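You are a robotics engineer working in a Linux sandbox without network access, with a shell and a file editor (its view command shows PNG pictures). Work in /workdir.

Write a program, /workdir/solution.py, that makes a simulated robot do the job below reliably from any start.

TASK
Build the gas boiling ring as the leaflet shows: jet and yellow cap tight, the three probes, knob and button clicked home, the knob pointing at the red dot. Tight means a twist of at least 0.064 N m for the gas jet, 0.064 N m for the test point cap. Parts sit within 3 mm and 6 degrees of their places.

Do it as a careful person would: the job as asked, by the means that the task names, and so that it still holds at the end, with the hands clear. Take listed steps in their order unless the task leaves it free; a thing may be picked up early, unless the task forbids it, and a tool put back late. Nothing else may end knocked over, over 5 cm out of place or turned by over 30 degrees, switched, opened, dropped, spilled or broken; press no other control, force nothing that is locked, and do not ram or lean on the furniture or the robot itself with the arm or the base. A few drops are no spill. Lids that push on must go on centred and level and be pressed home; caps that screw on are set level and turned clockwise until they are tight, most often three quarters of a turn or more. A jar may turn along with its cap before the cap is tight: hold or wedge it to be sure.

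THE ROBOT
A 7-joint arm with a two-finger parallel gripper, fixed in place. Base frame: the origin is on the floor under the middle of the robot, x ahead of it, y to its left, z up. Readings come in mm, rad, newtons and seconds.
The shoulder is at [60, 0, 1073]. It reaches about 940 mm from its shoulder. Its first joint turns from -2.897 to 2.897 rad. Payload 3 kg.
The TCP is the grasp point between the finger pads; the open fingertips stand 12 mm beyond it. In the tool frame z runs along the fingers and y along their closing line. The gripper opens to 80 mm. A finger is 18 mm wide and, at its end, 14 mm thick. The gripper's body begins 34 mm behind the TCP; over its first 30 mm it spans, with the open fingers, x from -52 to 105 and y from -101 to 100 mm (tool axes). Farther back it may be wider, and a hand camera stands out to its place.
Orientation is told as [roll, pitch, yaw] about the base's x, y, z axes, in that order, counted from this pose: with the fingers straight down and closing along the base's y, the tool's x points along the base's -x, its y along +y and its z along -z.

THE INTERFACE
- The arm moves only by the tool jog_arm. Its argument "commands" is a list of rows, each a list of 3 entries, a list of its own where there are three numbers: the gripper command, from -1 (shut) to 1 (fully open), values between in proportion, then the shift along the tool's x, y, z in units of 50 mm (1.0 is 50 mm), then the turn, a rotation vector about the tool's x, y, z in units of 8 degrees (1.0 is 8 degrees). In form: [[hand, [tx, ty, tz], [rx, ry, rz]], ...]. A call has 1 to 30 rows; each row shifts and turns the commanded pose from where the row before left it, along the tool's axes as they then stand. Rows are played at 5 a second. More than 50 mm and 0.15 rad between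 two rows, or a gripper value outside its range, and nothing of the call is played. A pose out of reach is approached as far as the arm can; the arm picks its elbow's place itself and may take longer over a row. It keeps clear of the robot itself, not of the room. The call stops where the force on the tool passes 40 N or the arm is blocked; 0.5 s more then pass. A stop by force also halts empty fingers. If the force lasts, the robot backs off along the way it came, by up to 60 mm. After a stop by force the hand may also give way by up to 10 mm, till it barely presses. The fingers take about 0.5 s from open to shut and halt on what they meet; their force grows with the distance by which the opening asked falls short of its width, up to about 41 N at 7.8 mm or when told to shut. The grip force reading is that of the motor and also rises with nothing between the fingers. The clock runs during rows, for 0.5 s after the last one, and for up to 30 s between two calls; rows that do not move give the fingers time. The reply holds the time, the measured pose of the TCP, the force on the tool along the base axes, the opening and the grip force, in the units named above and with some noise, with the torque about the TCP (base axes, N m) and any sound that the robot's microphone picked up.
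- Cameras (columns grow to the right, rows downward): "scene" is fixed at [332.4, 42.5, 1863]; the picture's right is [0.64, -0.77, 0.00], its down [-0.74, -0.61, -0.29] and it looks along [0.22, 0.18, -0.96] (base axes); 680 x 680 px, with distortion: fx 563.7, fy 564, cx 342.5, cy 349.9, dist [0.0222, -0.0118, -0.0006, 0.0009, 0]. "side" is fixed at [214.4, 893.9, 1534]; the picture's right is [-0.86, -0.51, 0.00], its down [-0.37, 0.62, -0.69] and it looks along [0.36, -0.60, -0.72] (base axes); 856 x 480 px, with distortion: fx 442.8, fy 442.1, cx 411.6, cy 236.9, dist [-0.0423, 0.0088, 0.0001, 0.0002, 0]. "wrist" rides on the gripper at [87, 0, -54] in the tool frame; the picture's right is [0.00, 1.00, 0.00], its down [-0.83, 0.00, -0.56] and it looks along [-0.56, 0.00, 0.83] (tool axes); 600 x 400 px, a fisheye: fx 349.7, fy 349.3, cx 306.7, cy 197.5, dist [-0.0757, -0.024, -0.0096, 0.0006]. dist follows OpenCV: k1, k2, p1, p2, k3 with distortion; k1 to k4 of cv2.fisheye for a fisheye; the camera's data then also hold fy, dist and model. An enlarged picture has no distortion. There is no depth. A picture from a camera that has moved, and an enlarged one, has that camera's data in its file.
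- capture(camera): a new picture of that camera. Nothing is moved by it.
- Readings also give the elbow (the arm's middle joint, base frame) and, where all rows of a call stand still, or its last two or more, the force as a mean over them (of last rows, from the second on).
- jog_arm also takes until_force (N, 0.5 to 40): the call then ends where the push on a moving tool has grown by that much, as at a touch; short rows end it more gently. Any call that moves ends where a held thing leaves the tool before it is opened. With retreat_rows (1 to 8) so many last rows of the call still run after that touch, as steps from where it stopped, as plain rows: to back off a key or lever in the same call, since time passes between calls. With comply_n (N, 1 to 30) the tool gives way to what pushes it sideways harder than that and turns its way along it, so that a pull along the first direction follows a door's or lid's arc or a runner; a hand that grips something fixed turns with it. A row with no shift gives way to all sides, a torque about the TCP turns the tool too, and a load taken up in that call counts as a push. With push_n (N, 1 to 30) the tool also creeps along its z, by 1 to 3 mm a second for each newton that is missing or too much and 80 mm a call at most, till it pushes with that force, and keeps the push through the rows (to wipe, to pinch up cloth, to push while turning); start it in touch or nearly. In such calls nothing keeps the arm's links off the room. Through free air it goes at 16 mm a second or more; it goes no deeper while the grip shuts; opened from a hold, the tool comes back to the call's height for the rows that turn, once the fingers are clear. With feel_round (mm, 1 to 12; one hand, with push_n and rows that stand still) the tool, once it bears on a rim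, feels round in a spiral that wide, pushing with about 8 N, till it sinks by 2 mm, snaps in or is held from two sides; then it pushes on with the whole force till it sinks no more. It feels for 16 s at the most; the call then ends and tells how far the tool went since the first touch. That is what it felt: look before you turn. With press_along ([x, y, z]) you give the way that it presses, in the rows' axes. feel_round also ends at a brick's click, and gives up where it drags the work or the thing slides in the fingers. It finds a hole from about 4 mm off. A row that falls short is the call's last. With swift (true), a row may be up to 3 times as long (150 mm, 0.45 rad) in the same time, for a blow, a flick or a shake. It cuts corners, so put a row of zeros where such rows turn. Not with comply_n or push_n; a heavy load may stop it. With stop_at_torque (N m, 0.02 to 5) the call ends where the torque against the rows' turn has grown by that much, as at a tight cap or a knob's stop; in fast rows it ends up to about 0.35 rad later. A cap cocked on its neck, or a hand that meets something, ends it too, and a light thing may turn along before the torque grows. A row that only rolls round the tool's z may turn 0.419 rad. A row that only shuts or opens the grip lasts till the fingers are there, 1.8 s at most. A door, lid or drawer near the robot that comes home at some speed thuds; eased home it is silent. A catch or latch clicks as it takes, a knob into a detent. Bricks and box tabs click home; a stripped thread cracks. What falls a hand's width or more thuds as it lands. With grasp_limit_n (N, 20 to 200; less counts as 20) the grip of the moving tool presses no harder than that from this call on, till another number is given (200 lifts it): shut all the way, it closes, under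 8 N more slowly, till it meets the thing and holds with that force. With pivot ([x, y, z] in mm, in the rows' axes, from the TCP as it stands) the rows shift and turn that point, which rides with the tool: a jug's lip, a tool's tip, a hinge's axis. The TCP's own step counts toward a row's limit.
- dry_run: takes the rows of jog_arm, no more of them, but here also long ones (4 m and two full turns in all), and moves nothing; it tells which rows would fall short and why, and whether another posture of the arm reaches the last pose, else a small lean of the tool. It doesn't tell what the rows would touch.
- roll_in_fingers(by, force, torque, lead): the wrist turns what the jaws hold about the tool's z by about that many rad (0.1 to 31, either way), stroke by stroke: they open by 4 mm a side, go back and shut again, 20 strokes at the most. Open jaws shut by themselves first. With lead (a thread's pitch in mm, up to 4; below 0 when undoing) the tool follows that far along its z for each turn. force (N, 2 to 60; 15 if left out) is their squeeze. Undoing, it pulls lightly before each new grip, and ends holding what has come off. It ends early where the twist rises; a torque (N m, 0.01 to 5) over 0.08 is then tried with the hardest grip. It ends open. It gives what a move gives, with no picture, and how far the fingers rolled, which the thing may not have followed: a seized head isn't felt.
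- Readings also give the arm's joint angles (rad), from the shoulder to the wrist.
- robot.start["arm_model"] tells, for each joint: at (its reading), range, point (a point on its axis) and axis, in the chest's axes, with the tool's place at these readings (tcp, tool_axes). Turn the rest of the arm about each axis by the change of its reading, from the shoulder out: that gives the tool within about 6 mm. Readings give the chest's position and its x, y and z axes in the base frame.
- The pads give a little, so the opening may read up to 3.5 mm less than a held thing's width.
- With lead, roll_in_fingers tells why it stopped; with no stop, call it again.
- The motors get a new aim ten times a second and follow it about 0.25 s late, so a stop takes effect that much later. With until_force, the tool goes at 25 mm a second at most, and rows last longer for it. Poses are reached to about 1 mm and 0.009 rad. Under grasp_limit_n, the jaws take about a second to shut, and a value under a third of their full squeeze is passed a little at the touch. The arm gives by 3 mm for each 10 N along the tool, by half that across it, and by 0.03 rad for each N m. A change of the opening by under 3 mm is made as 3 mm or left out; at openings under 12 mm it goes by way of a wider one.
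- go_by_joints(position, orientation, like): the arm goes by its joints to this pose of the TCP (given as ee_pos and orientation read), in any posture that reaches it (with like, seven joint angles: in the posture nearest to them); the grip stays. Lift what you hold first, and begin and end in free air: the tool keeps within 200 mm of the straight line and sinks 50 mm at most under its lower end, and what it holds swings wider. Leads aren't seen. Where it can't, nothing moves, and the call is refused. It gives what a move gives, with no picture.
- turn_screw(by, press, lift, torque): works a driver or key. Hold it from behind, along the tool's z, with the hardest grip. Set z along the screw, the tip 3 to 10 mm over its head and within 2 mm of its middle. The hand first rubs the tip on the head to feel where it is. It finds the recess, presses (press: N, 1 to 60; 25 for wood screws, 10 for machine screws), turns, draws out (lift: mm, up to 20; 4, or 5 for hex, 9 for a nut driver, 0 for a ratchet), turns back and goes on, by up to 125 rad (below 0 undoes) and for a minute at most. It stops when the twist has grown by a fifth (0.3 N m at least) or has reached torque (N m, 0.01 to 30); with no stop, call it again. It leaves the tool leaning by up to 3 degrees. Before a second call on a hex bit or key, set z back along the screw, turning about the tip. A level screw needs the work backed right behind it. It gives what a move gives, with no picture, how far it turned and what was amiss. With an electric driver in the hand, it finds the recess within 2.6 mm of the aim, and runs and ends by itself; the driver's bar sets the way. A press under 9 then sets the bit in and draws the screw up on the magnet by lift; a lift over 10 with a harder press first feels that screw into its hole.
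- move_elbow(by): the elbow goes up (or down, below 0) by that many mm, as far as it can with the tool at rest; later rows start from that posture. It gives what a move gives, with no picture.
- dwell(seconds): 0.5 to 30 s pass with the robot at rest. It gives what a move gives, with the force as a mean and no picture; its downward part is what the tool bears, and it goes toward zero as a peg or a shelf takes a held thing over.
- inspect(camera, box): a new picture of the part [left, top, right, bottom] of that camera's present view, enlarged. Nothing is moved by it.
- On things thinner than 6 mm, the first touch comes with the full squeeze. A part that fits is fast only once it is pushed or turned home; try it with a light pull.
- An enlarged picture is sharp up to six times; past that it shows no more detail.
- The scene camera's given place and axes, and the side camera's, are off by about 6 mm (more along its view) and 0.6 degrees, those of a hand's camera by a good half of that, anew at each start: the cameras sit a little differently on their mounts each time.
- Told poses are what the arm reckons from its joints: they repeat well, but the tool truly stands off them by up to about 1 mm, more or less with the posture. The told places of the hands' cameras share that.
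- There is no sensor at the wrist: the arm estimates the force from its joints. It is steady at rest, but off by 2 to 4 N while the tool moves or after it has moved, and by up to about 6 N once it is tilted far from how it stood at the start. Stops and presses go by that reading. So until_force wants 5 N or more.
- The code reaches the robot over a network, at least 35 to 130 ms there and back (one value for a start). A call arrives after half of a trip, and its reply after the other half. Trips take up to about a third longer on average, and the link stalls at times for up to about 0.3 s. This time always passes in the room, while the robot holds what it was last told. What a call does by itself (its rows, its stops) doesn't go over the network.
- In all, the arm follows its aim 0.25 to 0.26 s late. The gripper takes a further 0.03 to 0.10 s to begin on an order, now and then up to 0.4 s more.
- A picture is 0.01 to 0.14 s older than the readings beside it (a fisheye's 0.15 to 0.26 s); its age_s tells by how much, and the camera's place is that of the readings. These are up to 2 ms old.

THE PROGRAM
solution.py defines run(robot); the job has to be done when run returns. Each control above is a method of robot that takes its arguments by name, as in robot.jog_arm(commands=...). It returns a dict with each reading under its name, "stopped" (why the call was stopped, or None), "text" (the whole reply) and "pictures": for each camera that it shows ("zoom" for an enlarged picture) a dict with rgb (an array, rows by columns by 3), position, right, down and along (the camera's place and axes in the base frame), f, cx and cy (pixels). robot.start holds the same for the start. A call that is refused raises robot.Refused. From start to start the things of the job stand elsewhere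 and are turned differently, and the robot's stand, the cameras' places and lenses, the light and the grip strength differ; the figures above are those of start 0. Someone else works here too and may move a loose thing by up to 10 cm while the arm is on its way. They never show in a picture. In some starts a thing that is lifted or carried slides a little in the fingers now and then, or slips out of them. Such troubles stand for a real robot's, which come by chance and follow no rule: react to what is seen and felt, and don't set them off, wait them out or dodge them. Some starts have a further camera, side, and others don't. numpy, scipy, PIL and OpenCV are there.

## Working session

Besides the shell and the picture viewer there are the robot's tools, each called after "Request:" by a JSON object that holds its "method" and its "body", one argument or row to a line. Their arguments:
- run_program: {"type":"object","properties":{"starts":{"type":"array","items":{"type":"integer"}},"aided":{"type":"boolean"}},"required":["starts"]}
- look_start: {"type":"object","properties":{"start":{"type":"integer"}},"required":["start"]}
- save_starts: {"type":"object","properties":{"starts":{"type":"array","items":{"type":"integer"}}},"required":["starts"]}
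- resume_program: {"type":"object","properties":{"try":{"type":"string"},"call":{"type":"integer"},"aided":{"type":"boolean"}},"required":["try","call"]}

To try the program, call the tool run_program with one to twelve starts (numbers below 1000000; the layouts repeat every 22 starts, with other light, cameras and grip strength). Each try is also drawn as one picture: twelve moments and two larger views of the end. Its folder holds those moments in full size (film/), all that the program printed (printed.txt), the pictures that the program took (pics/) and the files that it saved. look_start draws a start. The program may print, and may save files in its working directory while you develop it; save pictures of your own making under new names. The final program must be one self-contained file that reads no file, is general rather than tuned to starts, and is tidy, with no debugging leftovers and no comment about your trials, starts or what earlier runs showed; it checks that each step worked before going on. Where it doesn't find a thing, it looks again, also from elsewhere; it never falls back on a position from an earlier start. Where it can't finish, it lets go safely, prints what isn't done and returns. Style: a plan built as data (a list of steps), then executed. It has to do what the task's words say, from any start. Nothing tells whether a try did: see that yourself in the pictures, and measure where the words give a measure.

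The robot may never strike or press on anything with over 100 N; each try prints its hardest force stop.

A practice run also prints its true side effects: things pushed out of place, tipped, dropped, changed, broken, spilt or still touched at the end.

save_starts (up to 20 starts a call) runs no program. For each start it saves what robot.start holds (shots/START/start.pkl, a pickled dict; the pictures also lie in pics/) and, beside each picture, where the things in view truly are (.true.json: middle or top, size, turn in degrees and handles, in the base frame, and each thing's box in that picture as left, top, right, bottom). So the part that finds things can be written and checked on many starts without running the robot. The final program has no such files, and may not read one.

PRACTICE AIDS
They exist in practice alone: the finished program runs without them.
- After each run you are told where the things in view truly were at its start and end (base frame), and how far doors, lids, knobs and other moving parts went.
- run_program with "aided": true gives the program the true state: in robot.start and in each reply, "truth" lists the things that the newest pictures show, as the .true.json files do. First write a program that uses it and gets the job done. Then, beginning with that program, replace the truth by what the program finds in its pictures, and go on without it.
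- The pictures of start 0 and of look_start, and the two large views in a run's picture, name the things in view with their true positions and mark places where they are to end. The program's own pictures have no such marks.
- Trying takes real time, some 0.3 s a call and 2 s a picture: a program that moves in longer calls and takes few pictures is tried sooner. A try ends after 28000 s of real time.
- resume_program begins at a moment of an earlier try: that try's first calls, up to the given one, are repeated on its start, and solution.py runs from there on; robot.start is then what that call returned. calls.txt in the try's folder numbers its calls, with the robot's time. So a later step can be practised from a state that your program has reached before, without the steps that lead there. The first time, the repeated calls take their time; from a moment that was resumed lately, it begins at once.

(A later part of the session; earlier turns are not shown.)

```bash
cd /workdir; cat src/h_find.py src/k_scout.py
```

```text
# ---------------------------------------------------------------- finding things in pictures

BLOCK = 56
FAINT, SEEN, RIVAL, SURE = 0.08, 0.15, 0.3, 0.4
PROPPED = 0.45


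def hues(rgb):
    """How much redder than green the colours are, how much greener than blue, and how light."""
    rgb = rgb + 6.0
    return np.log(rgb[..., 0] / rgb[..., 1]), np.log(rgb[..., 1] / rgb[..., 2]), rgb.max(axis=-1)


def paint(view, name):
    """How surely each pixel shows that paint (0 to 1); the robot's own fingers show none, nor do parts that are known."""
    if 'paints' not in view.kept:
        warm, sunny, light = hues(cv2.GaussianBlur(view.rgb.astype(np.float32), (0, 0), 1.0))
        warm, sunny = (hue - cast * ramp(light, 262, 245) for hue, cast in zip((warm, sunny), view.cast))
        tint = np.hypot(warm, sunny)
        green = ramp(warm, -0.09, -0.16) * ramp(sunny, -0.12, -0.04)
        wood = ramp(warm + sunny, 0.12, 0.22) * ramp(warm, 0.0, 0.05) * ramp(tint, 0.6, 0.45) * ramp(light, 40, 60)
        golden = ramp(warm - 0.55 * sunny, 0.12, 0.0)
        glare = ramp(light, 215, 240) * ramp(sunny - 2.5 * warm, 0.0, 0.12)
        paints = dict(
            green=green, bench=np.maximum(green, wood), clear=np.ones_like(green),
            red=ramp(warm, 0.35, 0.5) * ramp(sunny - 0.3 * warm, 0.15, 0.03),
            yellow=ramp(sunny, 0.65, 0.9) * golden * ramp(light, 35, 55),
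            brass=np.maximum(ramp(sunny, 0.33, 0.48) * ramp(sunny, 1.15, 0.9) * golden, glare),
            copper=ramp(warm, 0.2, 0.35) * ramp(sunny, 0.15, 0.3) * ramp(warm - 0.5 * sunny, 0.02, 0.12),
            orange=ramp(warm, 0.4, 0.5) * ramp(sunny, 0.25, 0.35) * ramp(light, 50, 70),
            blue=ramp(warm + sunny, -0.25, -0.45) * ramp(sunny, -0.05, -0.15),
            black=np.maximum(ramp(tint, 0.17, 0.09) * ramp(light, 190, 110), ramp(light, 55, 35)),
            white=ramp(tint, 0.2, 0.11) * ramp(light, 70, 120),
            steel=ramp(tint, 0.22, 0.1) * ramp(light, 45, 75))
        clear = np.prod([~view.cover(*screen) for screen in hand_screens(view)], axis=0)
        for part in view.known:
            paints[part.kind.paint] = paints[part.kind.paint] * ~view.cover(part.kind.mesh, part.pose)
        view.kept['paints'] = {key: (mask * clear).astype(np.float32) for key, mask in paints.items()}
    return view.kept['paints'][name]


def paint_at(view, name, points):
    """The same at those of the points that lie in the picture."""
    pixels = view.project(points)
    columns, rows = np.rint(pixels[view.inside(pixels)]).astype(int).T
    return paint(view, name)[rows, columns]


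def hand_screens(view):
    return [] if view.tool is None else [(fingers(round(view.opening + 0.5)), view.tool), (PALM_FACE, view.tool)]


def fit(mesh, T, views, spread, reaches, screens=(), count=220, frame=None, colour=None):
    """The pose near T that suits the pictures, and how well each of them bears it out (0 to 1).

    The spread tells how far T may be off along the frame's axes (mm) and about them (rad)."""
    frame = pose(apply(T, mesh.middle)) if frame is None else frame
    rest = inverse(frame) @ T

    def placed(values):
        return frame @ pose(values[:3], values[3:]) @ rest

    def seen(values):
        return [apply(inverse(trace.view.camera) @ placed(values), trace.points) for trace in traces]

    values = np.zeros(6)
    for reach in reaches:
        traces = [Trace(view, mesh, placed(values), reach, count, [*screens, *hand_screens(view)], colour) for view in views]
        values = adjust(traces, seen, values, spread, reach)
    return placed(values), np.array([trace.support(points, reaches[-1] / 2) for trace, points in zip(traces, seen(values))])


def halo(view, mesh, T):
    """Points just outside the solids, as the camera sees them."""
    middle = apply(T, mesh.middle)
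    hull = cv2.convexHull(view.project(apply(T, mesh.corners)).astype(np.float32))[:, 0]
    hull = np.vstack([hull, hull[:1]])
    ends = np.r_[0, np.cumsum(np.linalg.norm(np.diff(hull, axis=0), axis=1))]
    pixels = np.array([np.interp(np.linspace(0, ends[-1], 24, False), ends, values) for values in hull.T]).T
    pixels += unit(pixels - hull.mean(axis=0)) * (1 + 0.8 * view.scale(middle))
    return view.eye + view.rays(pixels) * np.linalg.norm(middle - view.eye)


def expanse(view, mesh, T):
    """How large the solids look from the camera, against their mean over all sides."""
    return 4 * np.maximum(mesh.skin(mesh.size / 40)[1] @ unit(apply(inverse(T), view.eye) - mesh.middle), 0).mean()


def search(view, shape, poses, radius, step, colour='clear', share=0.5):
    """Slides the shape in each pose over the level; gives (score, pose) at the best place of each, the highest first."""
    marks = np.linspace(-radius, radius, 2 * round(radius / step) + 1)
    shifts = np.stack(np.meshgrid(marks, marks, 0), axis=-1).reshape(-1, 3)
    grain = view.grain(step * view.scale(apply(poses[0], shape(poses[0]).middle)) * 0.6, colour)
    to_camera, found = inverse(view.camera), []
    slides = (shifts @ to_camera[:3, :3].T).astype(np.float32)[:, None]

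    def swept(picture, points):
        pixels = view.flatten(points.astype(np.float32) + slides).astype(np.float32)
        return cv2.remap(picture, pixels, None, cv2.INTER_LINEAR)

    for T in poses:
        mesh = shape(T)
        spacing = mesh.size / (14 if mesh.size < 150 else 22)
        points, tangents = mesh.along(*mesh.outline(apply(inverse(T), view.eye), spacing)[:2])
        seen = apply(to_camera @ T, points)
        way = unit(view.flatten(apply(to_camera @ T, points + 0.1 * tangents)) - view.flatten(seen)) @ [1, 1j]
        edges = (swept(grain, seen).view(np.complex64)[..., 0] @ -np.conj(way ** 2)).real / (len(points) + 8)
        painted = swept(paint(view, colour), apply(to_camera @ T, mesh.core(30))).mean(axis=1)
        scores = (edges + 0.08) * ramp(painted, 0, 1.4 * share)
        if colour in VIVID:
            scores *= painted * (1 - swept(paint(view, colour), apply(to_camera, halo(view, mesh, T))).mean(axis=1)) ** 2
        elif colour == 'black':
            scores *= painted * np.sqrt(expanse(view, mesh, T))
        found.append((scores.max(), shifted(T, shifts[np.argmax(scores)])))
    return sorted(found, key=lambda pair: -pair[0])


def paint_share(view, mesh, T, name, screens=()):
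    """How much of what the picture shows of the solids has that paint."""
    points = apply(T, mesh.core(300))
    values = paint_at(view, name, points[view.sees(points, [*screens, *hand_screens(view)])])
    return float(values.sum() / (len(values) + 10))


def resting(kind, turn, place, ground):
    """The part so turned, with its middle over the place, as low as it can lie there."""
    drop = np.min(apply(turn, kind.mesh.corners - kind.mesh.middle)[:, 2])
    height = ground.support(place)
    if 0.2 < abs(turn[2, 2]) < 0.99 and height < ground.floor + 2 * MAT and not ground.is_flat(place, kind.mesh.size / 2 + 6):
        height = ground.floor
    return pose((*place[:2], height - drop)) @ turn @ pose(-kind.mesh.middle)


def sweep(view, kind, ground, blocks, turns):
    """The part's likeliest pose in each pictured block of the bench that has its paint: (score, pose)."""
    found = []
    for place in blocks:
        pixel, scale = view.project(place + kind.mesh.middle[2] * Z), view.scale(place)
        if not view.inside(pixel) or scale < 0.5 * view.f / (view.eye - place)[2]:
            continue
        half, colour = (BLOCK + kind.mesh.size) * scale / 2, kind.colour(place[2])
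        window = tuple(slice(max(int(at - half), 0), int(at + half)) for at in pixel[::-1])
        if (paint(view, 'bench' if place[2] < ground.floor + 30 else 'clear')[window].mean() > 0.2
                and paint(view, colour)[window].sum() > 0.015 * (kind.mesh.size * scale) ** 2 * kind.share):
            prone = [turn for turn in turns if turn[2, 2] < 0.9 and kind.holder and ground.under(place, 30) < ground.floor + 1]
            poses = [resting(kind, turn, place, ground) for turn in prone or turns]
            step = np.clip(kind.mesh.size / 20, 1.5, 3)
            found.append(search(view, kind.shown, poses, BLOCK / 2, step, colour, kind.share)[0])
    return found


def likeness(kind, mesh, T, views, supports, screens=()):
    """How surely each picture shows that part at that pose."""
    colour = kind.colour(T[2, 3])
    shares = np.array([paint_share(view, mesh, T, colour, screens) for view in views])
    spills = np.array([paint_at(view, colour, halo(view, mesh, T)).sum() / 24 for view in views])
    return supports * ramp(shares, 0.03, kind.share) * (1 - spills * (colour in VIVID))


def stands_out(view, mesh, T, screens):
    """How much of the solids' outline is an edge that is black within, and lighter or the bench without."""
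    trace = Trace(view, mesh, T, 1, 160, [*screens, *hand_screens(view)])
    if trace.rim.sum() < 4:
        return 0.0
    edge = ramp(trace.match(apply(inverse(view.camera) @ T, trace.points), max(0.5, 1 / trace.scale))[1], 0.05, 0.25)
    covered, light = view.cover(mesh, T, 0), view.smooth(1.0).max(axis=-1)
    sides = [tuple(np.clip(np.rint(trace.pixels + way * (1 + 1.3 * trace.scale) * trace.normals), 0, view.size - 1).astype(int).T[::-1])
             for way in (1, -1)]
    shares = []
    for within, without in (sides, sides[::-1]):
        contrast = np.maximum(ramp(light[without] / light[within], 1.07, 1.22), paint(view, 'bench')[without])
        shares += list((edge * contrast * paint(view, 'black')[within])[trace.rim & covered[within] & ~covered[without]])
    return sum(shares) / (len(shares) + 1)


def pointed(T, views):
    """The knob's pose, or that half a turn on: the one whose pointer lies on the white line."""
    line = np.linspace((0, 6, 28.2), (0, 15, 28.2), 8)
    return max((T, T @ spin(Z, np.pi)), key=lambda T: sum(view.sample(view.project(apply(T, line))).sum() for view in views))


def recognise(kind, views, place, radius, ground, fallen, known=(), screens=(), keen=True):
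    """The part's likeliest pose near the place, and how surely each picture shows it; the last one leads.

    A keen search also tries a part that is poorly borne out propped up on something, and higher or lower."""
    view, colour, size = views[-1], kind.colour(ground.support(place)), kind.mesh.size
    fine, wide = max(1.5 / view.scale(place), 0.6), np.clip(size / 12, 2, 7)
    flat = bool(kind.holder or ground.is_flat(place, 0.5 * size + 6))

    def fitted(T, lean, reach):
        mesh, spread, stages = kind.shown(T), [5, 5, 1.5 if len(views) == 1 else 4, lean, lean, 0.2], 3
        if lean == PROPPED:
            spread, stages = [size / 6] * 3 + [lean] * 3, 5
        T, supports = fit(mesh, T, views, spread, np.geomspace(reach, fine * len(views[-2:]), stages), screens, 160, colour=colour)
        if len(views) > 1:
            frame = pose(apply(T, mesh.middle), view.camera[:3, :3])
            T, supports[-1:] = fit(mesh, T, [view], [1, 1, 0.1, 0.01, 0.01, 0.01], (1.5, fine), screens, 160, frame, colour)
        scores = likeness(kind, mesh, T, views, supports, screens)
        scores *= [ramp(each.sees(apply(T, mesh.core(60)), screens).mean(), 0.2, 0.8) for each in views]
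        if colour == 'black':
            scores *= [ramp(stands_out(each, mesh, T, screens), 0.25, 0.62) for each in views]
        scores *= ramp(ground.buries(apply(T, mesh.core(60))), 0.6, 0.2)
        borne = T[2, 2] > 0.85 or ground.bears(apply(T, mesh.cloud(4.0)), apply(T, mesh.middle))
        merits = scores * [expanse(each, mesh, T) if kind is PAN_REST else 1 for each in views]
        return merits.mean() + merits[-1] + 0.06 * (T[2, 2] > 0.85) + 0.15 * borne, T, scores

    def searched(place, radius, lean, count, reach):
        step = max(radius / 14, fine)
        for way in fallen:
            poses = [resting(kind, turn, place, ground) for turn in kind.lies(way, lean < 0.1)]
            for _, T in search(view, kind.shown, poses, radius, step, colour, kind.share)[:count]:
                yield fitted(T, lean, max(1.5 * step, reach))

    def lifted(T, rise):
        middle = apply(T, kind.mesh.middle)
        sunk = ground.lowest(middle, 0.5 * size + 12) - apply(T, kind.mesh.corners)[:, 2].min()
        return shifted(T, max(rise, sunk - 0.5) * (view.eye - middle) / (view.eye - middle)[2])

    def better(best, others, margin):
        other = max(others, key=lambda entry: entry[0], default=best)
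        return other if other[0] > best[0] + margin else best

    best = max([*(fitted(T, 0.1, 3) for T in known), *searched(place, radius, 0.015 if flat else 0.12, 2 + 2 * keen, 2)],
               key=lambda entry: entry[0])
    for again in range(3 if kind is PAN_REST and len(views) == 1 else 1):
        middle, prone = apply(best[1], kind.mesh.middle), kind is PAN_REST and best[1][2, 2] < 0.95
        if not keen or best[2].mean() > SURE and not prone or again and np.linalg.norm(middle - place) < 12:
            break
        if prone and len(views) == 1:
            place, radius = middle, max(radius, 0.45 * size)
        others = sorted(searched(place, radius, PROPPED, 20 if kind.order == 1 else 8, wide), key=lambda entry: -entry[0])
        best = better(best, others + [fitted(T, PROPPED, wide) for _, T, _ in others[:5]], 0.1)
        rises = (-MAT, MAT, 2 * MAT) if len(views) > 1 or size > 45 else ()
        best = better(best, [fitted(lifted(best[1], rise), 0.1, 3) for rise in rises], 0.12)
    _, T, scores = better(best, [fitted(best[1], 0.1, 2)], 0.02)
    return pointed(T, views) if kind is KNOB else kind.squared(lifted(T, 0)), scores


# ---------------------------------------------------------------- looking

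SURVEYS = ([(-450, -110, 0.35), (-260, -10, 0.35), (260, -40, 0.35), (450, -50, 0.35), (500, 90, 0)],
           [(-330, -190, 0.35), (-400, 80, 0.35), (380, 100, 0.2), (330, -180, 0.35), (0, -200, 0.35)],
           [(-560, -60, 0.35), (-230, 120, 0.2), (0, 0, 0.2), (230, 120, 0.2), (560, -100, 0.35)])


class Scout:
    """Looks with the hand's camera, and keeps what is known of the bench up to date."""

    def __init__(self, hand, kinds):
        self.hand, self.bench, self.eyes, self.kinds = hand, hand.bench, Eyes(hand.arm), kinds
        self.surveys, self.fruitless = iter(6 * SURVEYS), []

    def look(self, point, distance, radius, slant=0.45, unlike=()):
        self.hand.approach(self.eyes.viewpoint(self.bench.relief(), point, distance, slant, unlike))
        return self.eyes.zoom(point, radius)

    def find_site(self):
        """Finds the base and the leaflet behind it, and how the camera sits."""
        bench, arm = self.bench, self.hand.arm
        for azimuth in (0, 0.45, -0.45, 0.9, -0.9, 1.35, -1.35, 0.2, -0.2, 0.7, -0.7):
            guess = arm.shoulder * [1, 1, 0] + 600 * level(azimuth) + (BENCH_HEIGHT + PLATE) * Z
            base, score = find_base(self.look(guess, 560, 300, 0.3), guess)
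            if score > 0.27:
                break
        else:
            raise Hitch('the base is not to be seen')
        bench.base = base
        over = self.look(bench.place(0, 60) + PLATE * Z, 560, 300, 0.3)
        bench.base = find_base(over, base[:3, 3])[0]
        self.eyes.cast = over.cast = colour_cast(bench.base, [over])
        over.kept.clear()
        front = pose(bench.place(0, 143), heading(bench.place(1, 0) - bench.place(0, 0)) * Z)
        leaflet, score = find_leaflet(over, front)
        bench.leaflet = [leaflet] if score > 0.25 else [front @ spot(x, 10) for x in (-150, 150)]
        bench.furnish(Relief(BENCH_HEIGHT + 100))
        if not self.hand.held:
            arm.set_jaws(30)
        views = []
        for slant in (0.6, 0.6, 0.3):
            views.append(self.look(apply(bench.base, (0, -30, 0)), 240, 150, slant, views))
        bench.base, self.eyes.mount, score = calibrate(bench.base, views)
        if score < 0.2:
            raise Hitch('the base is not clearly seen')
        self.plate, self.eyes.cast = bench.base[2, 3], colour_cast(bench.base, [over, *views])

    def missing(self):
        """The kinds of the parts whose places are not known."""
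        wanted = list(self.kinds)
        for part in self.bench.loose + self.bench.built() + [self.hand.held]:
            if part and part.kind in wanted:
                wanted.remove(part.kind)
        return wanted

    def collect(self, views, fallen):
        """Notes the missing parts that the pictures show; a doubtful or contested one gets a closer look."""
        bench, wanted = self.bench, self.missing()
        parts = find_parts(views, bench.ground, bench.blocks(90 if fallen else 30), wanted, bench.loose + bench.built(), fallen)
        parts = [part for part in parts if bench.admits(part, FAINT)]
        bench.loose += parts
        contested = {kind for kind in wanted if sum(part.kind is kind for part in parts) > wanted.count(kind)}
        for part in parts:
            if (part.score < SURE or part.kind in contested) and not self.examine(part):
                part.score = 0
        for part in sorted(parts, key=lambda part: -part.score):
            if not part.score or part.kind not in wanted:
                bench.loose.remove(part)
                continue
            wanted.remove(part.kind)
            bench.note_holder(part)

    def survey(self, fallen):
        """Looks the bench over, from other places each time."""
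        bench = self.bench
        views = [self.look(bench.place(right, away), 420, 250, slant) for right, away, slant in next(self.surveys, [])]
        if bench.ground.floor > self.plate:
            bench.furnish(map_ground(views, self.plate - PLATE))
        self.collect(views, fallen)

    def stock(self):
        """Finds the loose parts; looks again for those that do not stand as they should."""
        self.hand.arm.set_jaws(80)
        for fallen in (False, True):
            if self.missing():
                self.survey(fallen)

    def refine(self, part, views, radius):
        """Sets the part's pose from the pictures, if the last one shows it; tells whether it does."""
        kind = part.kind
        T, scores = recognise(kind, views, part.middle, radius, self.bench.ground, (False, True), [part.pose],
                              self.bench.screens(part.middle, part))
        seen = self.bench.admits(Part(kind, T, scores[-1]))
        if seen:
            part.pose, part.score = T, scores[-1]
        return seen

    def examine(self, part, views=()):
        """A close picture of the part from another side than the given ones, or None where it is not near its noted place.

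        The place of a part with no score is a mere guess."""
        size = part.kind.mesh.size
        view = self.look(part.middle, 190 + 0.5 * size, 45 + 0.55 * size, unlike=[*views, *self.fruitless])
        if not part.score:
            view.known = [other for other in self.bench.loose + self.bench.built() if other is not part]
        if self.refine(part, [*views, view], 20 if part.score else 20 + size / 4):
            return view
        view.kept.clear()
        self.fruitless = [view, *self.fruitless[:2]]
        return None

    def locate(self, kind, choose):
        """The loose part of that kind that the function chooses, with a fresh picture of it."""
        bench = self.bench
        for _ in range(2 * len(SURVEYS) + 1):
            parts = [part for part in bench.loose if part.kind is kind]
            if not parts:
                self.survey(True)
                continue
            part = choose(parts)
            view = self.examine(part)
            if view and part.score < RIVAL:
                view = self.examine(part, [view])
            if view:
                return part, view
            view = self.look(part.middle, 330, 190, 0.35)
            bench.loose.remove(part)
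            self.collect([view], True)
        raise Hitch(f'the {kind.name} is not to be seen')

    def follow_base(self, view):
        """Sets the base's pose anew from a close picture."""
        bench = self.bench
        start = raised(bench.base, self.plate - bench.base[2, 3])
        screens = bench.screens(bench.base[:3, 3]) + ([(self.hand.held.kind.mesh, self.hand.carried)] if self.hand.held else [])
        T, support = fit(BASE, start, [view], [3, 3, 0.4, 1e-3, 1e-3, 0.01], (4, 2.5, 1.5, 1, 0.7), screens, 600)
        if support[0] < 0.12:
            self.find_site()
            self.survey(False)
            raise Hitch('the base has moved')
        bench.base = T

    def gauge(self, doubt=0.1):
        """Measures how the part sits in the fingers; gives the picture.

        It is taken to have sunk or swung only where the picture bears that out better by more than the doubt."""
        held = self.hand.held
        kind, wide = held.kind, held.kind is SPILL_RING
        view = self.eyes.zoom(self.hand.arm.tool[:3, 3] + 0.3 * (self.hand.carried - self.hand.arm.tool)[:3, 3], 100)
        frame = pose(view.tool[:3, 3], (heading(view.tool[:3, 1]) - np.pi / 2) * Z)
        before = inverse(frame) @ view.tool @ held.pose

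        def best_of(sinks, swings, turns, spread):
            for sink, angle, turn, twist in itertools.product(sinks, swings, turns, kind.twists):
                start = frame @ pose(-sink * Z, angle * Y) @ spin(Z, turn) @ before @ twist
                T, support = fit(kind.mesh, start, [view], spread, (3, 1.8, 1, 0.6), frame=frame, colour=kind.colour(start[2, 3]))
                yield likeness(kind, kind.mesh, T, [view], support)[0] - 0.005 * abs(sink) - 0.1 * abs(angle), T

        score, T = max(best_of([0], [0], [0], [0.8, 0.7, 1.2, 0.02, 0.003, 0.1]), key=lambda pair: pair[0])
        for sinks, swings in (((0, 3, -2), (0, 0.15, -0.15)), ((0, 4, 8, 12), np.arange(-1.35, 1.4, 0.3))):
            turns, spread = (0, -0.07, 0.07, -0.14, 0.14)[:5 if wide else 1], [0.25, 0.7, 2.5, 0.08 if wide else 0.02, 0.1, 0.1]
            other = max(best_of(sinks, swings, turns, spread), key=lambda pair: pair[0])
            if other[0] > score + (0 if wide else doubt * ramp(score, 0, 2 * SEEN)):
                score, T = other
            if score > 2 * SEEN:
                break
        if score < 0.7 * SEEN:
            raise Hitch(f'the {kind.name} is not seen in the fingers')
        T = inverse(view.tool) @ T
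        held.pose = T if kind.order == 1 else T @ spin(Z, -rotvec(inverse(held.pose) @ T)[2])
        return view

    def seat_of(self, step, views):
        """Where the step's part is found near its seat, in the base's frame, and how surely."""
        bench, kind = self.bench, step.kind
        seat = bench.base @ step.seat
        screens = [(other.kind.mesh, bench.base @ at) for other, at in bench.fitted.items() if other is not step]
        screens.append((BASE, bench.base))

        def best_of(starts, spread, reaches):
            for start in starts:
                T, supports = fit(kind.mesh, start, views, spread, reaches, screens, colour=kind.colour(seat[2, 3]))
                yield likeness(kind, kind.mesh, T, views, supports, screens).mean(), T

        starts = [raised(seat @ turn, height) for height in (0, 3.5, step.mouth) for turn in kind.twists]
        score, T = max(best_of(starts, [0.7, 0.7, 3, 0.05, 0.05, 0.2], (2.5, 1.5, 1, 0.6)), key=lambda pair: pair[0])
        if score < SURE and step.fix == 'lay':
            starts = [shifted(seat, far * level(way) + 4 * Z) for far in (5, 11) for way in circle(6)]
            other = max(best_of(starts, [4, 4, 3, 0.08, 0.08, 0.2], (5, 3, 1.5, 1, 0.6)), key=lambda pair: pair[0])
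            if other[0] > score + 0.06:
                score, T = other
        return inverse(bench.base) @ T, score

    def verify(self, step, view):
        """Whether the step's part sits in its place, and its pose; a doubt is settled from another side."""
        kind, views = step.kind, [view]
        while True:
            at, score = self.seat_of(step, views)
            miss = inverse(step.seat) @ at
            turn = np.linalg.norm(rotvec(miss)) if kind.order == 1 else angle_between(miss[:3, 2], Z)
            seated = np.linalg.norm(miss[:2, 3]) < 2.4 and -4 < miss[2, 3] < 2 and turn < 0.08
            if len(views) > 1 or seated and score > 0.25:
                return seated and score > SEEN, at
            views.append(self.look(apply(self.bench.base @ step.seat, kind.mesh.middle), 190, 60 + 0.4 * kind.mesh.size, 0.7, views))
```

```bash
cd /workdir; cat src/i_bench.py src/d_arm.py src/e_relief.py src/f_eyes.py src/c_shapes.py
```

```text
# ---------------------------------------------------------------- what stands on the bench

ROLLERS = (JET, YELLOW_CAP, BUTTON)


@dataclass(eq=False)
class Part:
    kind: Kind
    pose: np.ndarray = None
    score: float = 0.0

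    @property
    def middle(self):
        return apply(self.pose, self.kind.mesh.middle)

    def batches(self, anyhow=False):
        """The holds on it as it lies, with the makeshift ones if it is only to be moved."""
        kind, upright = self.kind, self.pose[2, 2] > 0.9
        spare = makeshift(kind, *rotvec(self.pose)) if anyhow and not (upright and kind.holder) else []
        return kind.batches + ([] if upright else kind.prone_batches) + spare

    def overlaps(self, other, share=0.35):
        """Whether more than that share of the one lies over or under the other."""
        ours, theirs = (apply(part.pose, part.kind.mesh.skin(part.kind.mesh.size / 14)[0]) for part in (self, other))
        if np.linalg.norm(self.middle - other.middle) > self.kind.mesh.size + other.kind.mesh.size:
            return False
        near = np.linalg.norm(ours[:, None, :2] - theirs[:, :2], axis=-1) < 5
        return max(near.any(axis=0).mean(), near.any(axis=1).mean()) > share


def find_base(view, guess):
    """The base's pose near a guess of its middle, and how surely the picture shows it."""
    poses = [spot(*guess, yaw) for yaw in circle(72)]
    found = [fit(BASE, T, [view], [20, 20, 10, 1e-3, 1e-3, 0.1], (10, 6, 4, 2.5, 1.5), count=400)
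             for _, T in search(view, lambda T: BASE, poses, 150, 6)[:4]]
    T, support = max(found, key=lambda pair: pair[1][0])
    return T, support[0]


def calibrate(base, views):
    """The base's pose, and how the hand's camera sits on its mount, from pictures of the base and the fingers."""
    meshes = [BASE] * len(views) + [fingers(round(view.opening, 1)) for view in views]

    def placed(values):
        return base @ pose(values[:3], values[3:6]), pose(values[6:9], values[9:])

    def settled(values, reaches):
        def seen(values):
            T, mount = placed(values)
            return [apply(inverse(trace.view.told @ mount) @ (T if mesh is BASE else trace.view.tool), trace.points)
                    for trace, mesh in zip(traces, meshes)]

        for reach in reaches:
            T, mount = placed(values)
            for view in views:
                view.camera = view.told @ mount
            traces = [Trace(view, BASE, T, reach, 500, hand_screens(view)) for view in views]
            traces += [Trace(view, mesh, view.tool, reach, 150) for view, mesh in zip(views, meshes[len(views):])]
            values = adjust(traces, seen, values, [15, 15, 15, 1e-3, 1e-3, 0.05, 4, 4, 5, 0.008, 0.008, 0.008], reach)
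        return np.array([trace.support(points, 0.5) for trace, points in zip(traces, seen(values))]), values

    rough = settled(np.zeros(12), (12, 8, 5, 3, 2))[1]
    deeper = np.r_[-Z, np.zeros(3), (inverse(views[0].told) @ views[0].tool)[:3, 2], np.zeros(3)]
    supports, values = max((settled(rough + depth * deeper, (2, 1.5, 1, 0.8)) for depth in range(-12, 13, 3)),
                           key=lambda pair: pair[0].sum())
    return *placed(values), supports[:len(views)].min()


def colour_cast(base, views):
    """The hues that the light lends to the bare steel of the base's plate."""
    plate = apply(base, [(x, y, 0) for x in range(-100, 101, 8) for y in range(-150, 101, 8)])
    tones = np.vstack([view.rgb[tuple(pixels[view.inside(pixels)].astype(int).T[::-1])]
                       for view in views for pixels in [view.project(plate)]])
    warm, sunny, light = hues(tones)
    usable = (light > 40) & (light < 240)
    return np.median([warm[usable], sunny[usable]], axis=1) if usable.sum() > 50 else (0, 0)


def find_leaflet(view, front):
    """The leaflet's pose, given a frame at the base's far edge whose y points away from the robot."""
    poses = [front @ spot(x, 70, 0, turn) for x in (-120, 0, 120) for turn in np.radians(np.arange(-36, 37, 3))]
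    found = [fit(LEAFLET, T, [view], [20, 20, 1, 1e-3, 1e-3, 0.1], (10, 6, 4), count=300)
             for _, T in search(view, lambda T: LEAFLET, poses, 90, 5, 'steel')[:6]]
    scores = [support[0] * paint_share(view, LEAFLET, T, 'steel') for T, support in found]
    return found[np.argmax(scores)][0], max(scores)


def from_above(views, masks, height):
    """The masks of the pictures as they fall on a level, on the grid of a height map."""
    for view, mask in zip(views, masks):
        to_camera = inverse(view.camera)
        origin = apply(to_camera, (Relief.CORNER, Relief.CORNER, height))
        lens = np.array([[view.f, 0, view.middle[0]], [0, view.f, view.middle[1]], [0, 0, 1]])
        warp = lens @ np.c_[to_camera[:3, 1::-1] * Relief.CELL, origin]
        yield cv2.warpPerspective(mask, warp, (Relief.COUNT, Relief.COUNT), flags=cv2.INTER_LINEAR | cv2.WARP_INVERSE_MAP)


def patches(mask, least):
    """The outlines of the mask's patches of at least that area."""
    mask = cv2.morphologyEx(mask.astype(np.uint8), cv2.MORPH_OPEN, np.ones((3, 3)))
    mask = cv2.morphologyEx(mask, cv2.MORPH_CLOSE, np.ones((17, 17)))
    return [line for line in cv2.findContours(mask, cv2.RETR_EXTERNAL, cv2.CHAIN_APPROX_NONE)[0] if cv2.contourArea(line) > least]


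def cloth_in(view, floor):
    """1 where the picture shows the bundle of cloth, and far below 0 where it surely shows something else."""
    outline = np.zeros(view.rgb.shape[:2], np.float32)
    scale = view.scale(view.on_plane(view.size / 2, floor))
    lines = patches(paint(view, 'orange') > 0.5, 2500 * scale ** 2)
    if lines:
        cv2.fillConvexPoly(outline, cv2.convexHull(np.vstack(lines)), 1)
    other = np.maximum(paint(view, 'bench'), paint(view, 'clear') - paint(view, 'steel') - paint(view, 'copper'))
    return outline - 10 * (1 - outline) * other


def rectangle(line):
    """The corners of the rectangle whose sides run along the most of an outline."""
    points, found = line[:, 0] - line[:, 0].mean(axis=0), []
    for angle in np.radians(np.arange(0, 90, 0.5)):
        ways = np.array([level(angle + quarter)[:2] for quarter in circle(4)])
        votes = [ndimage.gaussian_filter1d(np.bincount(np.rint(reach[reach > 0.7 * reach.max()]).astype(int)) * 1.0, 0.8, mode='constant')
                 for reach in ways @ points.T]
        sides = ways * [[np.argmax(vote)] for vote in votes]
        found.append((sum(map(max, votes)), sides + np.roll(sides, 1, axis=0)))
    return np.rint(max(found, key=lambda pair: pair[0])[1] + line[:, 0].mean(axis=0)).astype(np.int32)


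def map_ground(views, floor):
    """The bench's top with its mats and the cloth."""
    ground = Relief(floor)
    green, bench = (sum(from_above(views, [paint(view, name) for view in views], floor + MAT)) for name in ('green', 'bench'))
    for line in patches(green > 0.5 * bench + 0.02, 20000 / Relief.CELL ** 2):
        cv2.fillConvexPoly(ground.heights, rectangle(line), floor + MAT)
    masks = [cloth_in(view, floor) for view in views]
    for height in floor + np.arange(10, CLOTH, 10):
        lines = patches(sum(from_above(views, masks, height)) > 0.5, 1000 / Relief.CELL ** 2)
        cv2.fillPoly(ground.heights, sorted(lines, key=cv2.contourArea)[-1:], float(height + 10))
    ground.soft = ground.heights > floor + 2 * MAT
    return ground


def in_the_open(view, kind, T, ground):
    """How fully the picture shows that part, with the bench or the base round it (0 to 1)."""
    middle = apply(T, kind.mesh.middle)
    ring = middle * [1, 1, 0] + ground.support(middle) * Z + np.array([level(a) for a in circle(24)]) * (kind.mesh.size * 0.55 + 9)
    around = paint_at(view, 'bench' if ground.support(middle) < ground.floor + 30 else 'clear', ring).sum() / 24
    return paint_share(view, kind.mesh, T, 'clear') * ramp(around, 0.1, 0.4)


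def promise(view, kind, T, ground):
    """How far a rough match deserves a closer look; a black part's does not if all round it is black, too."""
    spill = paint_at(view, 'black', halo(view, kind.shown(T), T)).sum() / 24 * (kind.paint == 'black')
    return (0.3 + in_the_open(view, kind, T, ground)) * (1 - spill) ** 2


def find_parts(views, ground, blocks, wanted, others, fallen):
    """The wanted kinds' parts in the pictures and their close rivals, the surest first, each in a place of its own."""
    found = []
    for view in views:
        view.known = others
    for kind in sorted(set(wanted), key=lambda kind: -kind.mesh.size):
        screens = [(part.kind.mesh, part.pose) for part in others if part.kind.paint == kind.paint]
        turns = kind.lies(False)[:24 if kind is PAN_REST else 1] + (kind.lies(True)[::2] if fallen else [])
        marks = [(score * promise(view, kind, T, ground), apply(T, kind.mesh.middle), view) for view in views
                 for score, T in sweep(view, kind, ground, blocks, turns)]
        tried = []
        for _, place, view in sorted(marks, key=lambda mark: -mark[0]):
            fresh = all(np.linalg.norm(place - other) > 12 for other, seen_in in tried if seen_in is view)
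            if fresh and len(tried) < 4 * (1 + fallen + wanted.count(kind)) and not any(
                    np.linalg.norm((place - part.middle)[:2]) < part.kind.mesh.size / 2 and part.kind.paint == kind.paint
                    and part.kind.mesh.size > 2 * kind.mesh.size for part in found if part.score > SURE):
                tried.append((place, view))
                ways = (False, True) if fallen or kind in ROLLERS else (False,)
                T, scores = recognise(kind, [view], place, 12, ground, ways, screens=screens, keen=fallen)
                found.append(Part(kind, T, scores[0] * in_the_open(view, kind, T, ground)))
        for view in views:
            view.kept = {'paints': view.kept['paints']}
    parts = []
    for part in sorted(found, key=lambda part: -part.score):
        spare = wanted.count(part.kind) - sum(other.kind is part.kind for other in parts)
        least = FAINT if fallen else RIVAL if spare <= 0 else SEEN
        if part.score > least and spare > -2 and not any(map(part.overlaps, [*others, *parts])):
            parts.append(part)
    return parts


class Bench:
    """What is known of the bench: the base, the ground, the loose parts and those that are fitted."""

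    def __init__(self):
        self.base, self.leaflet, self.ground = None, None, Relief(BENCH_HEIGHT + 280)
        self.loose, self.holders, self.missed, self.fitted = [], [], [], {}

    def built(self):
        return [Part(step.kind, self.base @ at, 1.0) for step, at in self.fitted.items()]

    def screens(self, point, without=None):
        """The parts and holders that may stand in the way of a close look at the point."""
        holders = [(mesh, T) for mesh, T in self.holders if without and 20 < apart(T, without.pose) < 150]
        return holders + [(part.kind.mesh, part.pose) for part in self.loose + self.built()
                          if part is not without and np.linalg.norm(part.middle - point) < 200]

    def relief(self, *without):
        """All that stands on the bench; or all that is firm, other than parts that are to be taken."""
        relief = self.ground.copy(firm=bool(without))
        solids = [(part.kind.mesh, part.pose) for part in self.loose + self.built()
                  if not any(other.kind is part.kind and apart(other.pose, part.pose) < 1 for other in without)]
        for mesh, T in solids + self.holders + ([] if self.base is None else [(BASE, self.base)]):
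            relief.add(mesh, T)
        return relief

    def note_holder(self, part):
        """Notes where the holder is that an upright part stands in, if it needs one and stands on the bench."""
        if part.kind.holder and part.pose[2, 2] > 0.98 and part.pose[2, 3] < self.ground.floor + 2 * MAT:
            self.holders = [(mesh, T) for mesh, T in self.holders if apart(T, part.pose) > 20]
            self.holders.append((part.kind.holder, spot(*part.pose[:3, 3], heading(part.pose[:, 0]))))

    def admits(self, part, least=SEEN):
        """Whether to believe in a loose part there; it takes more where the fingers have shut on nothing."""
        middle = apply(inverse(self.base), part.middle)
        inside = np.any((np.linalg.norm(FITTINGS[:, :2] - middle[:2], axis=1) < 3) & (FITTINGS[:, 2] > middle[2] + 2))
        walled = middle[2] < -8 and np.all(np.abs(middle[:2] - (0, -24)) < (122, 146))
        misses = sum(np.linalg.norm(place - part.middle) < 12 for place in self.missed)
        return (part.score > least + 0.07 * misses and np.linalg.norm(part.middle[:2]) < 1050
                and not walled and (part.kind.mesh.size > 40 or not inside))

    def furnish(self, ground):
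        """Takes that as the ground, with the base and the leaflet on it."""
        self.ground = ground
        ground.add(PLATE_TOP, self.base)
        for T in self.leaflet:
            ground.add(LEAFLET, T)

    def bare_round(self, part, width):
        """Takes the mats and the cloth round a part to end sooner by that width; the fingers will feel if they don't."""
        ground, foot = self.ground, apply(part.pose, part.kind.mesh.corners)[:, 2].min()
        reach = int(part.kind.mesh.size / 2 + 30) // 2
        patch = tuple(slice(at - reach, at + reach + 1) for at in ground.cells(part.middle))
        heights = ground.heights[patch]
        doubted = (ground.soft[patch] | (heights < ground.floor + 2 * MAT)) & (heights > foot)
        pared = ndimage.minimum_filter(np.where(ground.soft[patch], ground.floor, heights), width + 1)
        heights[doubted] = np.maximum(pared, foot)[doubted]

    def blocks(self, highest):
        """The middles of squares that cover the bench within reach of the base, where it is no higher than that."""
        middle, square = self.place(0, 0), np.arange(-12, 13) * BLOCK
        right, away = self.place(1, 0) - middle, self.place(0, 1) - middle
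        places = [middle + (x, y, 0) for x in square for y in square
                  if abs(right @ (x, y, 0)) < 660 and -300 < away @ (x, y, 0) < 260]
        places = [np.r_[place[:2], self.ground.support(place)] for place in places]
        return [place for place in places if place[2] < self.ground.floor + highest]

    def free_places(self, relief, radius, shoulder):
        """A few flat and roomy places on the mats and on the base, well within reach."""
        places = [self.place(right, away) for right in range(-480, 481, 15) for away in range(-180, 181, 15)]
        places = np.array([place for place in places if relief.is_flat(place, radius)])
        places[:, 2] = relief.under(places)
        rise = places[:, 2] - relief.floor
        places = places[(np.abs(rise - MAT) < 1) | (np.abs(rise - PLATE) < 2)]
        crowding = sum(ramp(relief.under(places, margin) - places[:, 2], 0, 40) for margin in (30, 60, 100))
        picked = []
        for place in places[np.argsort(crowding + np.abs(np.linalg.norm((places - shoulder)[:, :2], axis=1) - 540) / 100)]:
< truncated lines 265-300 >
... 0.212)[:, None]
            fore, side = out * np.cos(slope) + Z * np.sin(slope), np.cross(Z, out)
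            square = np.cross(fore, z)
            hinge = unit(0.15 * hinge + square * np.where(dot(square, side) < 0, -1, 1)[:, None])
        self.azimuth = np.arctan2(out[:, 1], out[:, 0])
        self.roll = wrapped(np.arctan2(dot(y, aside), -dot(x, aside)) + 0.785) - 0.785
        nod = np.arctan2(dot(square, hinge), dot(fore, z))
        twist = np.arccos(np.clip(dot(side, hinge), -1, 1))
        loads = np.array([ramp(span, 660, 717), ramp(span, 330, 225), ramp(np.abs(self.roll + 0.785), 2.1, 2.72),
                          ramp(nod, 0.5, -0.5), ramp(nod, 2.4, 3.05), ramp(twist, 0.9, 1.7)])
        self.strain = np.where(loads.max(axis=0) < 1, np.sum(loads ** 2, axis=0), np.inf)
        joints = [wrist + across * hinge - back * fore for across in (-70, 0, 70) for back in (0, 110, 220)]
        self.joints = shoulder + np.stack(joints + [hub, (hub + wrist) / 2], axis=1)


class Arm:
    """The robot's controls, in terms of tool poses."""

    def __init__(self, robot):
        self.robot, self.reading, self.grip, self.heard, self.wound = robot, robot.start, 1.0, [], False
        self.shoulder = np.add(robot.start['chest position'], robot.start['arm_model']['point'][0])

    @property
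    def tool(self):
        turn = Rotation.from_euler('xyz', self.reading['orientation']).as_matrix()
        return pose(self.reading['ee_pos'], turn) @ DOWN

    @property
    def opening(self):
        return self.reading['grip_width']

    def posture(self, tools):
        return Posture(self.shoulder, np.reshape(tools, (-1, 4, 4)))

    def call(self, control, **arguments):
        try:
            reply = getattr(self.robot, control)(**arguments)
        except self.robot.Refused as refusal:
            self.reading = self.robot.dwell(seconds=0.5)
            raise Hitch(f'{control} was refused: {refusal}') from refusal
        if 'ee_pos' in reply:
            self.reading = reply
            self.wound |= 'out of reach' in reply['text']
        self.heard += [line for line in reply['text'].splitlines() if line.startswith('heard')]
        return reply

    def still(self, count):
        return [[self.grip, [0, 0, 0], [0, 0, 0]]] * count

    def rows(self, poses, step=40.0, turn=0.13):
        """The rows that lead from where the tool stands through the poses."""
        rows, last = [], self.tool
        for target in poses:
            change = inverse(last) @ target
            shift, rotation = change[:3, 3], rotvec(change)
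            count = int(max(np.linalg.norm(shift) / step, np.linalg.norm(rotation) / turn)) + 1
            for i in range(count):
                along = pose(turn=rotation * i / count)[:3, :3].T @ shift / count
                rows.append([self.grip, (along / ROW_MM).tolist(), (rotation / count / ROW_RAD).tolist()])
            last = target
        return rows

    def follow(self, poses, step=40.0, **options):
        """Moves through the poses; gives the reason if the move was stopped."""
        rows = self.rows(poses, step) + self.still(2)
        for first in range(0, len(rows), 30):
            stopped = self.call('jog_arm', commands=rows[first:first + 30], **options)['stopped']
            if stopped:
                return stopped
        return None

    def move(self, *poses, step=40.0):
        stopped = self.follow(poses, step)
        if stopped:
            raise Hitch(f'the arm was stopped: {stopped}')

    def set_jaws(self, opening, **options):
        self.grip = float(np.clip(opening / 40 - 1, -1, 1))
        self.call('jog_arm', commands=self.still(3), **options)

    def lift_elbow(self):
        """Brings the elbow back up where it has sunk to one side."""
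        if abs(self.reading['joint angles'][2]) > 0.8:
            self.wound |= abs(self.call('move_elbow', by=200)['joint angles'][2]) > 1.5

    def unwind(self):
        """Lifts the hand high, and takes an arm that has run into its joints' ends back to an easy posture."""
        self.follow([raised(self.tool, max((self.shoulder - self.tool[:3, 3])[2], 0))], 25)
        azimuth, self.wound = heading(self.tool[:3, 3] - self.shoulder), False
        self.call('go_by_joints', position=(self.shoulder + 420 * level(azimuth)).tolist(), orientation=[0, 0, azimuth],
                  like=[azimuth, *EASY_JOINTS])

    def between(self, start, end, step, turn):
        """Poses on the way from one to another: round the shoulder, and rolling the way that the last joint allows."""
        def swivel(angle):
            return pose(self.shoulder, angle * Z) @ pose(-self.shoulder)

        ends = self.posture([start, end])
        sweep, allowed = np.diff(ends.azimuth)[0], np.diff(ends.roll)[0]
        last = swivel(-sweep) @ end
        lean = rotvec(swing(start[:3, 2], last[:3, 2]))
        roll = allowed + wrapped(rotvec(inverse(pose(turn=lean) @ start) @ last)[2] - allowed)
        count = max(apart(start, end) * (1 + sweep ** 2 / 16) / step, (np.linalg.norm(lean) + abs(roll - sweep)) / turn)
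        poses = []
        for share in np.linspace(0, 1, int(count) + 2):
            T = pose(turn=lean * share) @ start @ spin(Z, roll * share)
            T[:3, 3] = start[:3, 3] + share * (last - start)[:3, 3]
            poses.append(swivel(sweep * share) @ T)
        return np.array(poses)


# ---------------------------------------------------------------- the bench as a height map

class Relief:
    """The height of whatever stands on the bench, on a grid round the robot."""

    CELL, COUNT, CORNER = 2.0, 1200, -1200.0

    def __init__(self, floor):
        self.floor, self.heights = floor, np.full((self.COUNT, self.COUNT), floor, np.float32)
        self.soft, self._swollen = np.zeros_like(self.heights, bool), {}

    def copy(self, firm=False):
        """The same heights, or those that are left where loose folds of cloth give way."""
        other = Relief(self.floor)
        other.heights = np.where(self.soft & firm, np.minimum(self.heights, self.floor + CLOTH_CORE), self.heights).astype(np.float32)
        return other

    def cells(self, points):
        index = np.clip(np.rint((points[..., :2] - self.CORNER) / self.CELL), 0, self.COUNT - 1).astype(int)
        return index[..., 0], index[..., 1]

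    def add(self, mesh, T):
        points = apply(T, mesh.cloud(1.3))
        np.maximum.at(self.heights, self.cells(points), points[:, 2].astype(np.float32))
        self._swollen = {}

    def swollen(self, margin):
        if margin not in self._swollen:
            size = 2 * round(margin / self.CELL) + 1
            shape = cv2.getStructuringElement(cv2.MORPH_ELLIPSE if size < 20 else cv2.MORPH_RECT, (size, size))
            self._swollen[margin] = cv2.dilate(self.heights, shape)
        return self._swollen[margin]

    def under(self, points, margin=2):
        """The greatest height within the margin of each point."""
        return self.swollen(margin)[self.cells(np.asarray(points))]

    def support(self, point):
        """The height of the flat on which a thing at that point would lie."""
        return float(np.median(self.heights[self.cells(point + 14 * np.array([level(a) for a in circle(9)]))]))

    def around(self, point, radius):
        """Some cells within the radius of the point."""
        return self.cells(point + radius * np.array([level(a) * share for a in circle(16) for share in (0.5, 1)]))

    def is_flat(self, point, radius):
        return np.ptp(self.heights[self.around(point, radius)]) < 0.5

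    def lowest(self, point, radius):
        """The least height at which something could lie within the radius of the point."""
        cells = self.around(point, radius)
        return self.floor if self.soft[cells].any() else float(self.heights[cells].min())

    def bears(self, points, middle):
        """Whether a thing made up of the points touches the heights on all sides of its middle."""
        feet = points[points[:, 2] < self.under(points, 4) + 3] - middle
        return all(np.any(feet @ level(way) > -3) for way in circle(8))

    def buries(self, points):
        """The share of the points that lie deep in something firm."""
        return np.mean((points[:, 2] < self.under(points, 0) - 20) & ~self.soft[self.cells(points)])

    def room(self, points, margin):
        """How far each set of points could sink before it meets something within the margin."""
        return np.min(points[..., 2] - self.under(points, margin), axis=-1)

    def hand_room(self, tools, opening, margin, every=1):
        """The same for the hand at each of the tool poses, judged by every so many of its points."""
        return np.minimum(self.room(apply(tools, fingers(round(opening)).cloud(3.0)[::every]), margin),
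                          self.room(apply(tools, PALM[::every]), margin + 2) - 1.5)

    def arm_room(self, posture, margin):
        """The same for the wrist and the forearm."""
        return self.room((posture.joints[:, :, None] + JOINT).reshape(len(posture.joints), -1, 3), margin + 10) - 8

    def screens(self, eyes, point):
        """Whether something stands between each eye and the point."""
        way = unit(eyes - point)[:, None] * np.arange(14, 200, 3)[:, None]
        return self.room(point + way, 2) < 0


# ---------------------------------------------------------------- the cameras

class Eyes:
    """Takes enlarged pictures with the hand's camera, and picks the places to take them from."""

    def __init__(self, arm):
        self.arm, self.lens = arm, arm.robot.start['pictures']['wrist']
        self.rig = inverse(arm.tool) @ View(self.lens).told
        self.mount, self.cast = np.eye(4), (0, 0)

    def pixel(self, point):
        """Where a point lies in the camera's distorted picture, and the pixels to a mm there."""
        lens, seen = self.lens, apply(inverse(self.arm.tool @ self.rig), point)
        matrix = np.array([[lens['f'], 0, lens['cx']], [0, lens.get('fy', lens['f']), lens['cy']], [0, 0, 1]])
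        project = cv2.fisheye.projectPoints if lens.get('model') == 'fisheye' else cv2.projectPoints
        pixel = project(seen.reshape(1, 1, 3), np.zeros(3), np.zeros(3), matrix, np.array(lens.get('dist', [0] * 4), float))[0]
        return pixel.ravel(), lens['f'] / np.linalg.norm(seen)

    def zoom(self, point, radius):
        """A picture of what lies within the radius of the point."""
        size = np.array(self.lens['rgb'].shape[1::-1])
        pixel, scale = self.pixel(point)
        half = min(max(radius * scale, 34), size.min() / 2)
        middle = np.clip(pixel, half, size - half)
        box = np.rint([*(middle - half), *(middle + half)]).astype(int).tolist()
        view = View(self.arm.call('inspect', camera='wrist', box=box)['pictures']['zoom'], self.mount, self.cast,
                    opening=self.arm.opening)
        view.tool = view.told @ inverse(self.rig)
        return view

    def viewpoint(self, relief, point, distance, slant, unlike=()):
        """A free tool pose that aims the camera at the point, from another side than the given views."""
        stretch, yaws, pitches = np.array(list(itertools.product((0.8, 1, 1.3, 1.7), circle(12), (1.1, 0.8, 0.5, 0.25, 0, -0.3)))).T
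        tools = np.array([spin(Z, yaw) @ spin(Y, pitch) @ DOWN for yaw, pitch in zip(yaws, pitches)])
        looks = (tools @ self.rig)[:, :3]
        eyes = point - (distance * stretch)[:, None] * looks[:, :, 2]
        tools[:, :3, 3] = eyes - looks[:, :, 3]
        posture, now = self.arm.posture(tools), self.arm.posture(self.arm.tool)
        cost = (2 * posture.strain + 3 * (np.arccos(-looks[:, 2, 2]) - slant) ** 2 + 2 * np.abs(stretch - 1)
                + 0.6 * pitches ** 2 + 0.1 * np.abs(posture.roll - now.roll) + 3 * relief.screens(eyes, point))
        cost[np.minimum(relief.hand_room(tools, self.arm.opening, 16, 5), relief.arm_room(posture, 16)) < 15] = np.inf
        for view in unlike:
            cost += 2 * ramp(looks[:, :, 2] @ unit(point - view.eye), 0.75, 1.0)
        if np.isinf(cost.min()):
            raise Hitch('there is no place to look from')
        return tools[np.argmin(cost)]


# ---------------------------------------------------------------- the shapes of the hand and the things

def spot(x, y, z=0.0, turn=0.0):
    return pose((x, y, z), (0, 0, turn))


def finger(at):
    pad = [(-8.8, -5.5), (8.8, -5.5), (8.8, 9.7), (5.4, 11.7), (-5.4, 11.7), (-8.8, 9.7)]
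    flat = at @ spin(X, np.pi / 2)
    return [prism(pad, -9.4, 0, flat), prism(pad, -14.4, -9.4, flat),
            prism(oblong((-10.7, 10.7), (20.5, 25.6)), -27.5, -5.9, at, oblong((-9, 9), (8.2, 16))),
            block((-10.7, 10.7), (12, 26), (-36, -27.5), at)]


@functools.cache
def fingers(gap):
    return Mesh(*finger(spot(0, gap / 2)), *finger(spot(0, -gap / 2, 0, np.pi)))


PALM = Mesh(prism(oblong((-31, 31), (-104, 102)), -98, -34, top=oblong((-18, 18), (-101, 100))),
            block((-53, -29), (-18, 18), (-92, -42)),
            block((-15, 15), (-15, 15), (-30, 0), pose((87, 0, -54), -0.59 * Y)),
            prism(oblong((30, 55), (-6, 6)), -108, -68, top=oblong((80, 105), (-6, 6))),
            block((-40, 40), (-96, 100), (-148, -100)), peg(47, -200, -98, sides=12)).cloud(9.0)
FINGERTIPS = Mesh(block((-9, 9), (-14, 14), (-6, 12))).cloud(2.0)
PALM_FACE = Mesh(block((-53, 18), (-101, 100), (-36, -34)))
JOINT = 62 * np.array([[np.cos(a) * np.sin(b), np.sin(a) * np.sin(b), -np.cos(b)]
                       for a in circle(8) for b in (0.3, 0.9, 1.5)])

BENCH_HEIGHT, PLATE, MAT, CLOTH, CLOTH_CORE = 740.0, 70.7, 8.0, 90.0, 38.0
PROBE_SEATS = {'left': (-44, 0), 'front': (0, -44), 'right': (44, 0)}
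CORNERS = [spot(*112 * level(a)[:2], 0, a) for a in np.pi / 4 + circle(4)]
TEST_POINT, SPINDLE, STEM, RED_DOT = (-80, -137), (0, -137), (80, -137), (0, -101)

BASE = Mesh(
    block((-119, 119), (-167.1, 119), (-60, -1.8)),
    lathe([(54.9, 0), (60, 0), (60, 4), (57.6, 7.9), (54.9, 7.9)], 48),
    peg(15, 0, 12.1, 1.2), peg(3.85, 12.1, 20.8, 0.9, 16),
    *[lathe([(5, 0), (8.5, 0), (8.5, 12), (6.4, 12), (5, 10.6)], 24, spot(*at)) for at in PROBE_SEATS.values()],
    *[lathe([(10.5, 0), (16, 0), (16, 25.9), (12.3, 25.9), (10.5, 23.9)], 4, pose(at[:3, 3])) for at in CORNERS],
    peg(3.85, -1, 0.3, 0, 24, spot(*RED_DOT)),
    peg(12.05, 0, 8.45, 1.2, 32, spot(*SPINDLE)), peg(3.95, 8.45, 17.8, 0, 16, spot(*SPINDLE)),
    peg(9, 0, 4.8, 0, 6, spot(*TEST_POINT, 0, np.pi / 6)), peg(3.87, 4.8, 13.75, 0.9, 16, spot(*TEST_POINT)),
    peg(10.9, 0, 3.8, 0, 32, spot(*STEM)), peg(4, 3.8, 11.65, 0, 16, spot(*STEM)))
FITTINGS = np.vstack([BASE.cloud(3.0), [(*at, 12) for at in PROBE_SEATS.values()]])
PLATE_TOP = Mesh(block((-120, 120), (-168, 120), (-2, 0)), block((60, 90), (120, 140), (-40, -20)))
LEAFLET = Mesh(block((-211, 211), (0, 2), (0, 299), spin(X, -0.54)))
PROBE_HOLDER = Mesh(peg(9, 0, 11.5, sides=12))
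REST_HOLDER = Mesh(block((-12, 12), (-12, 12), (0, 22)))
```

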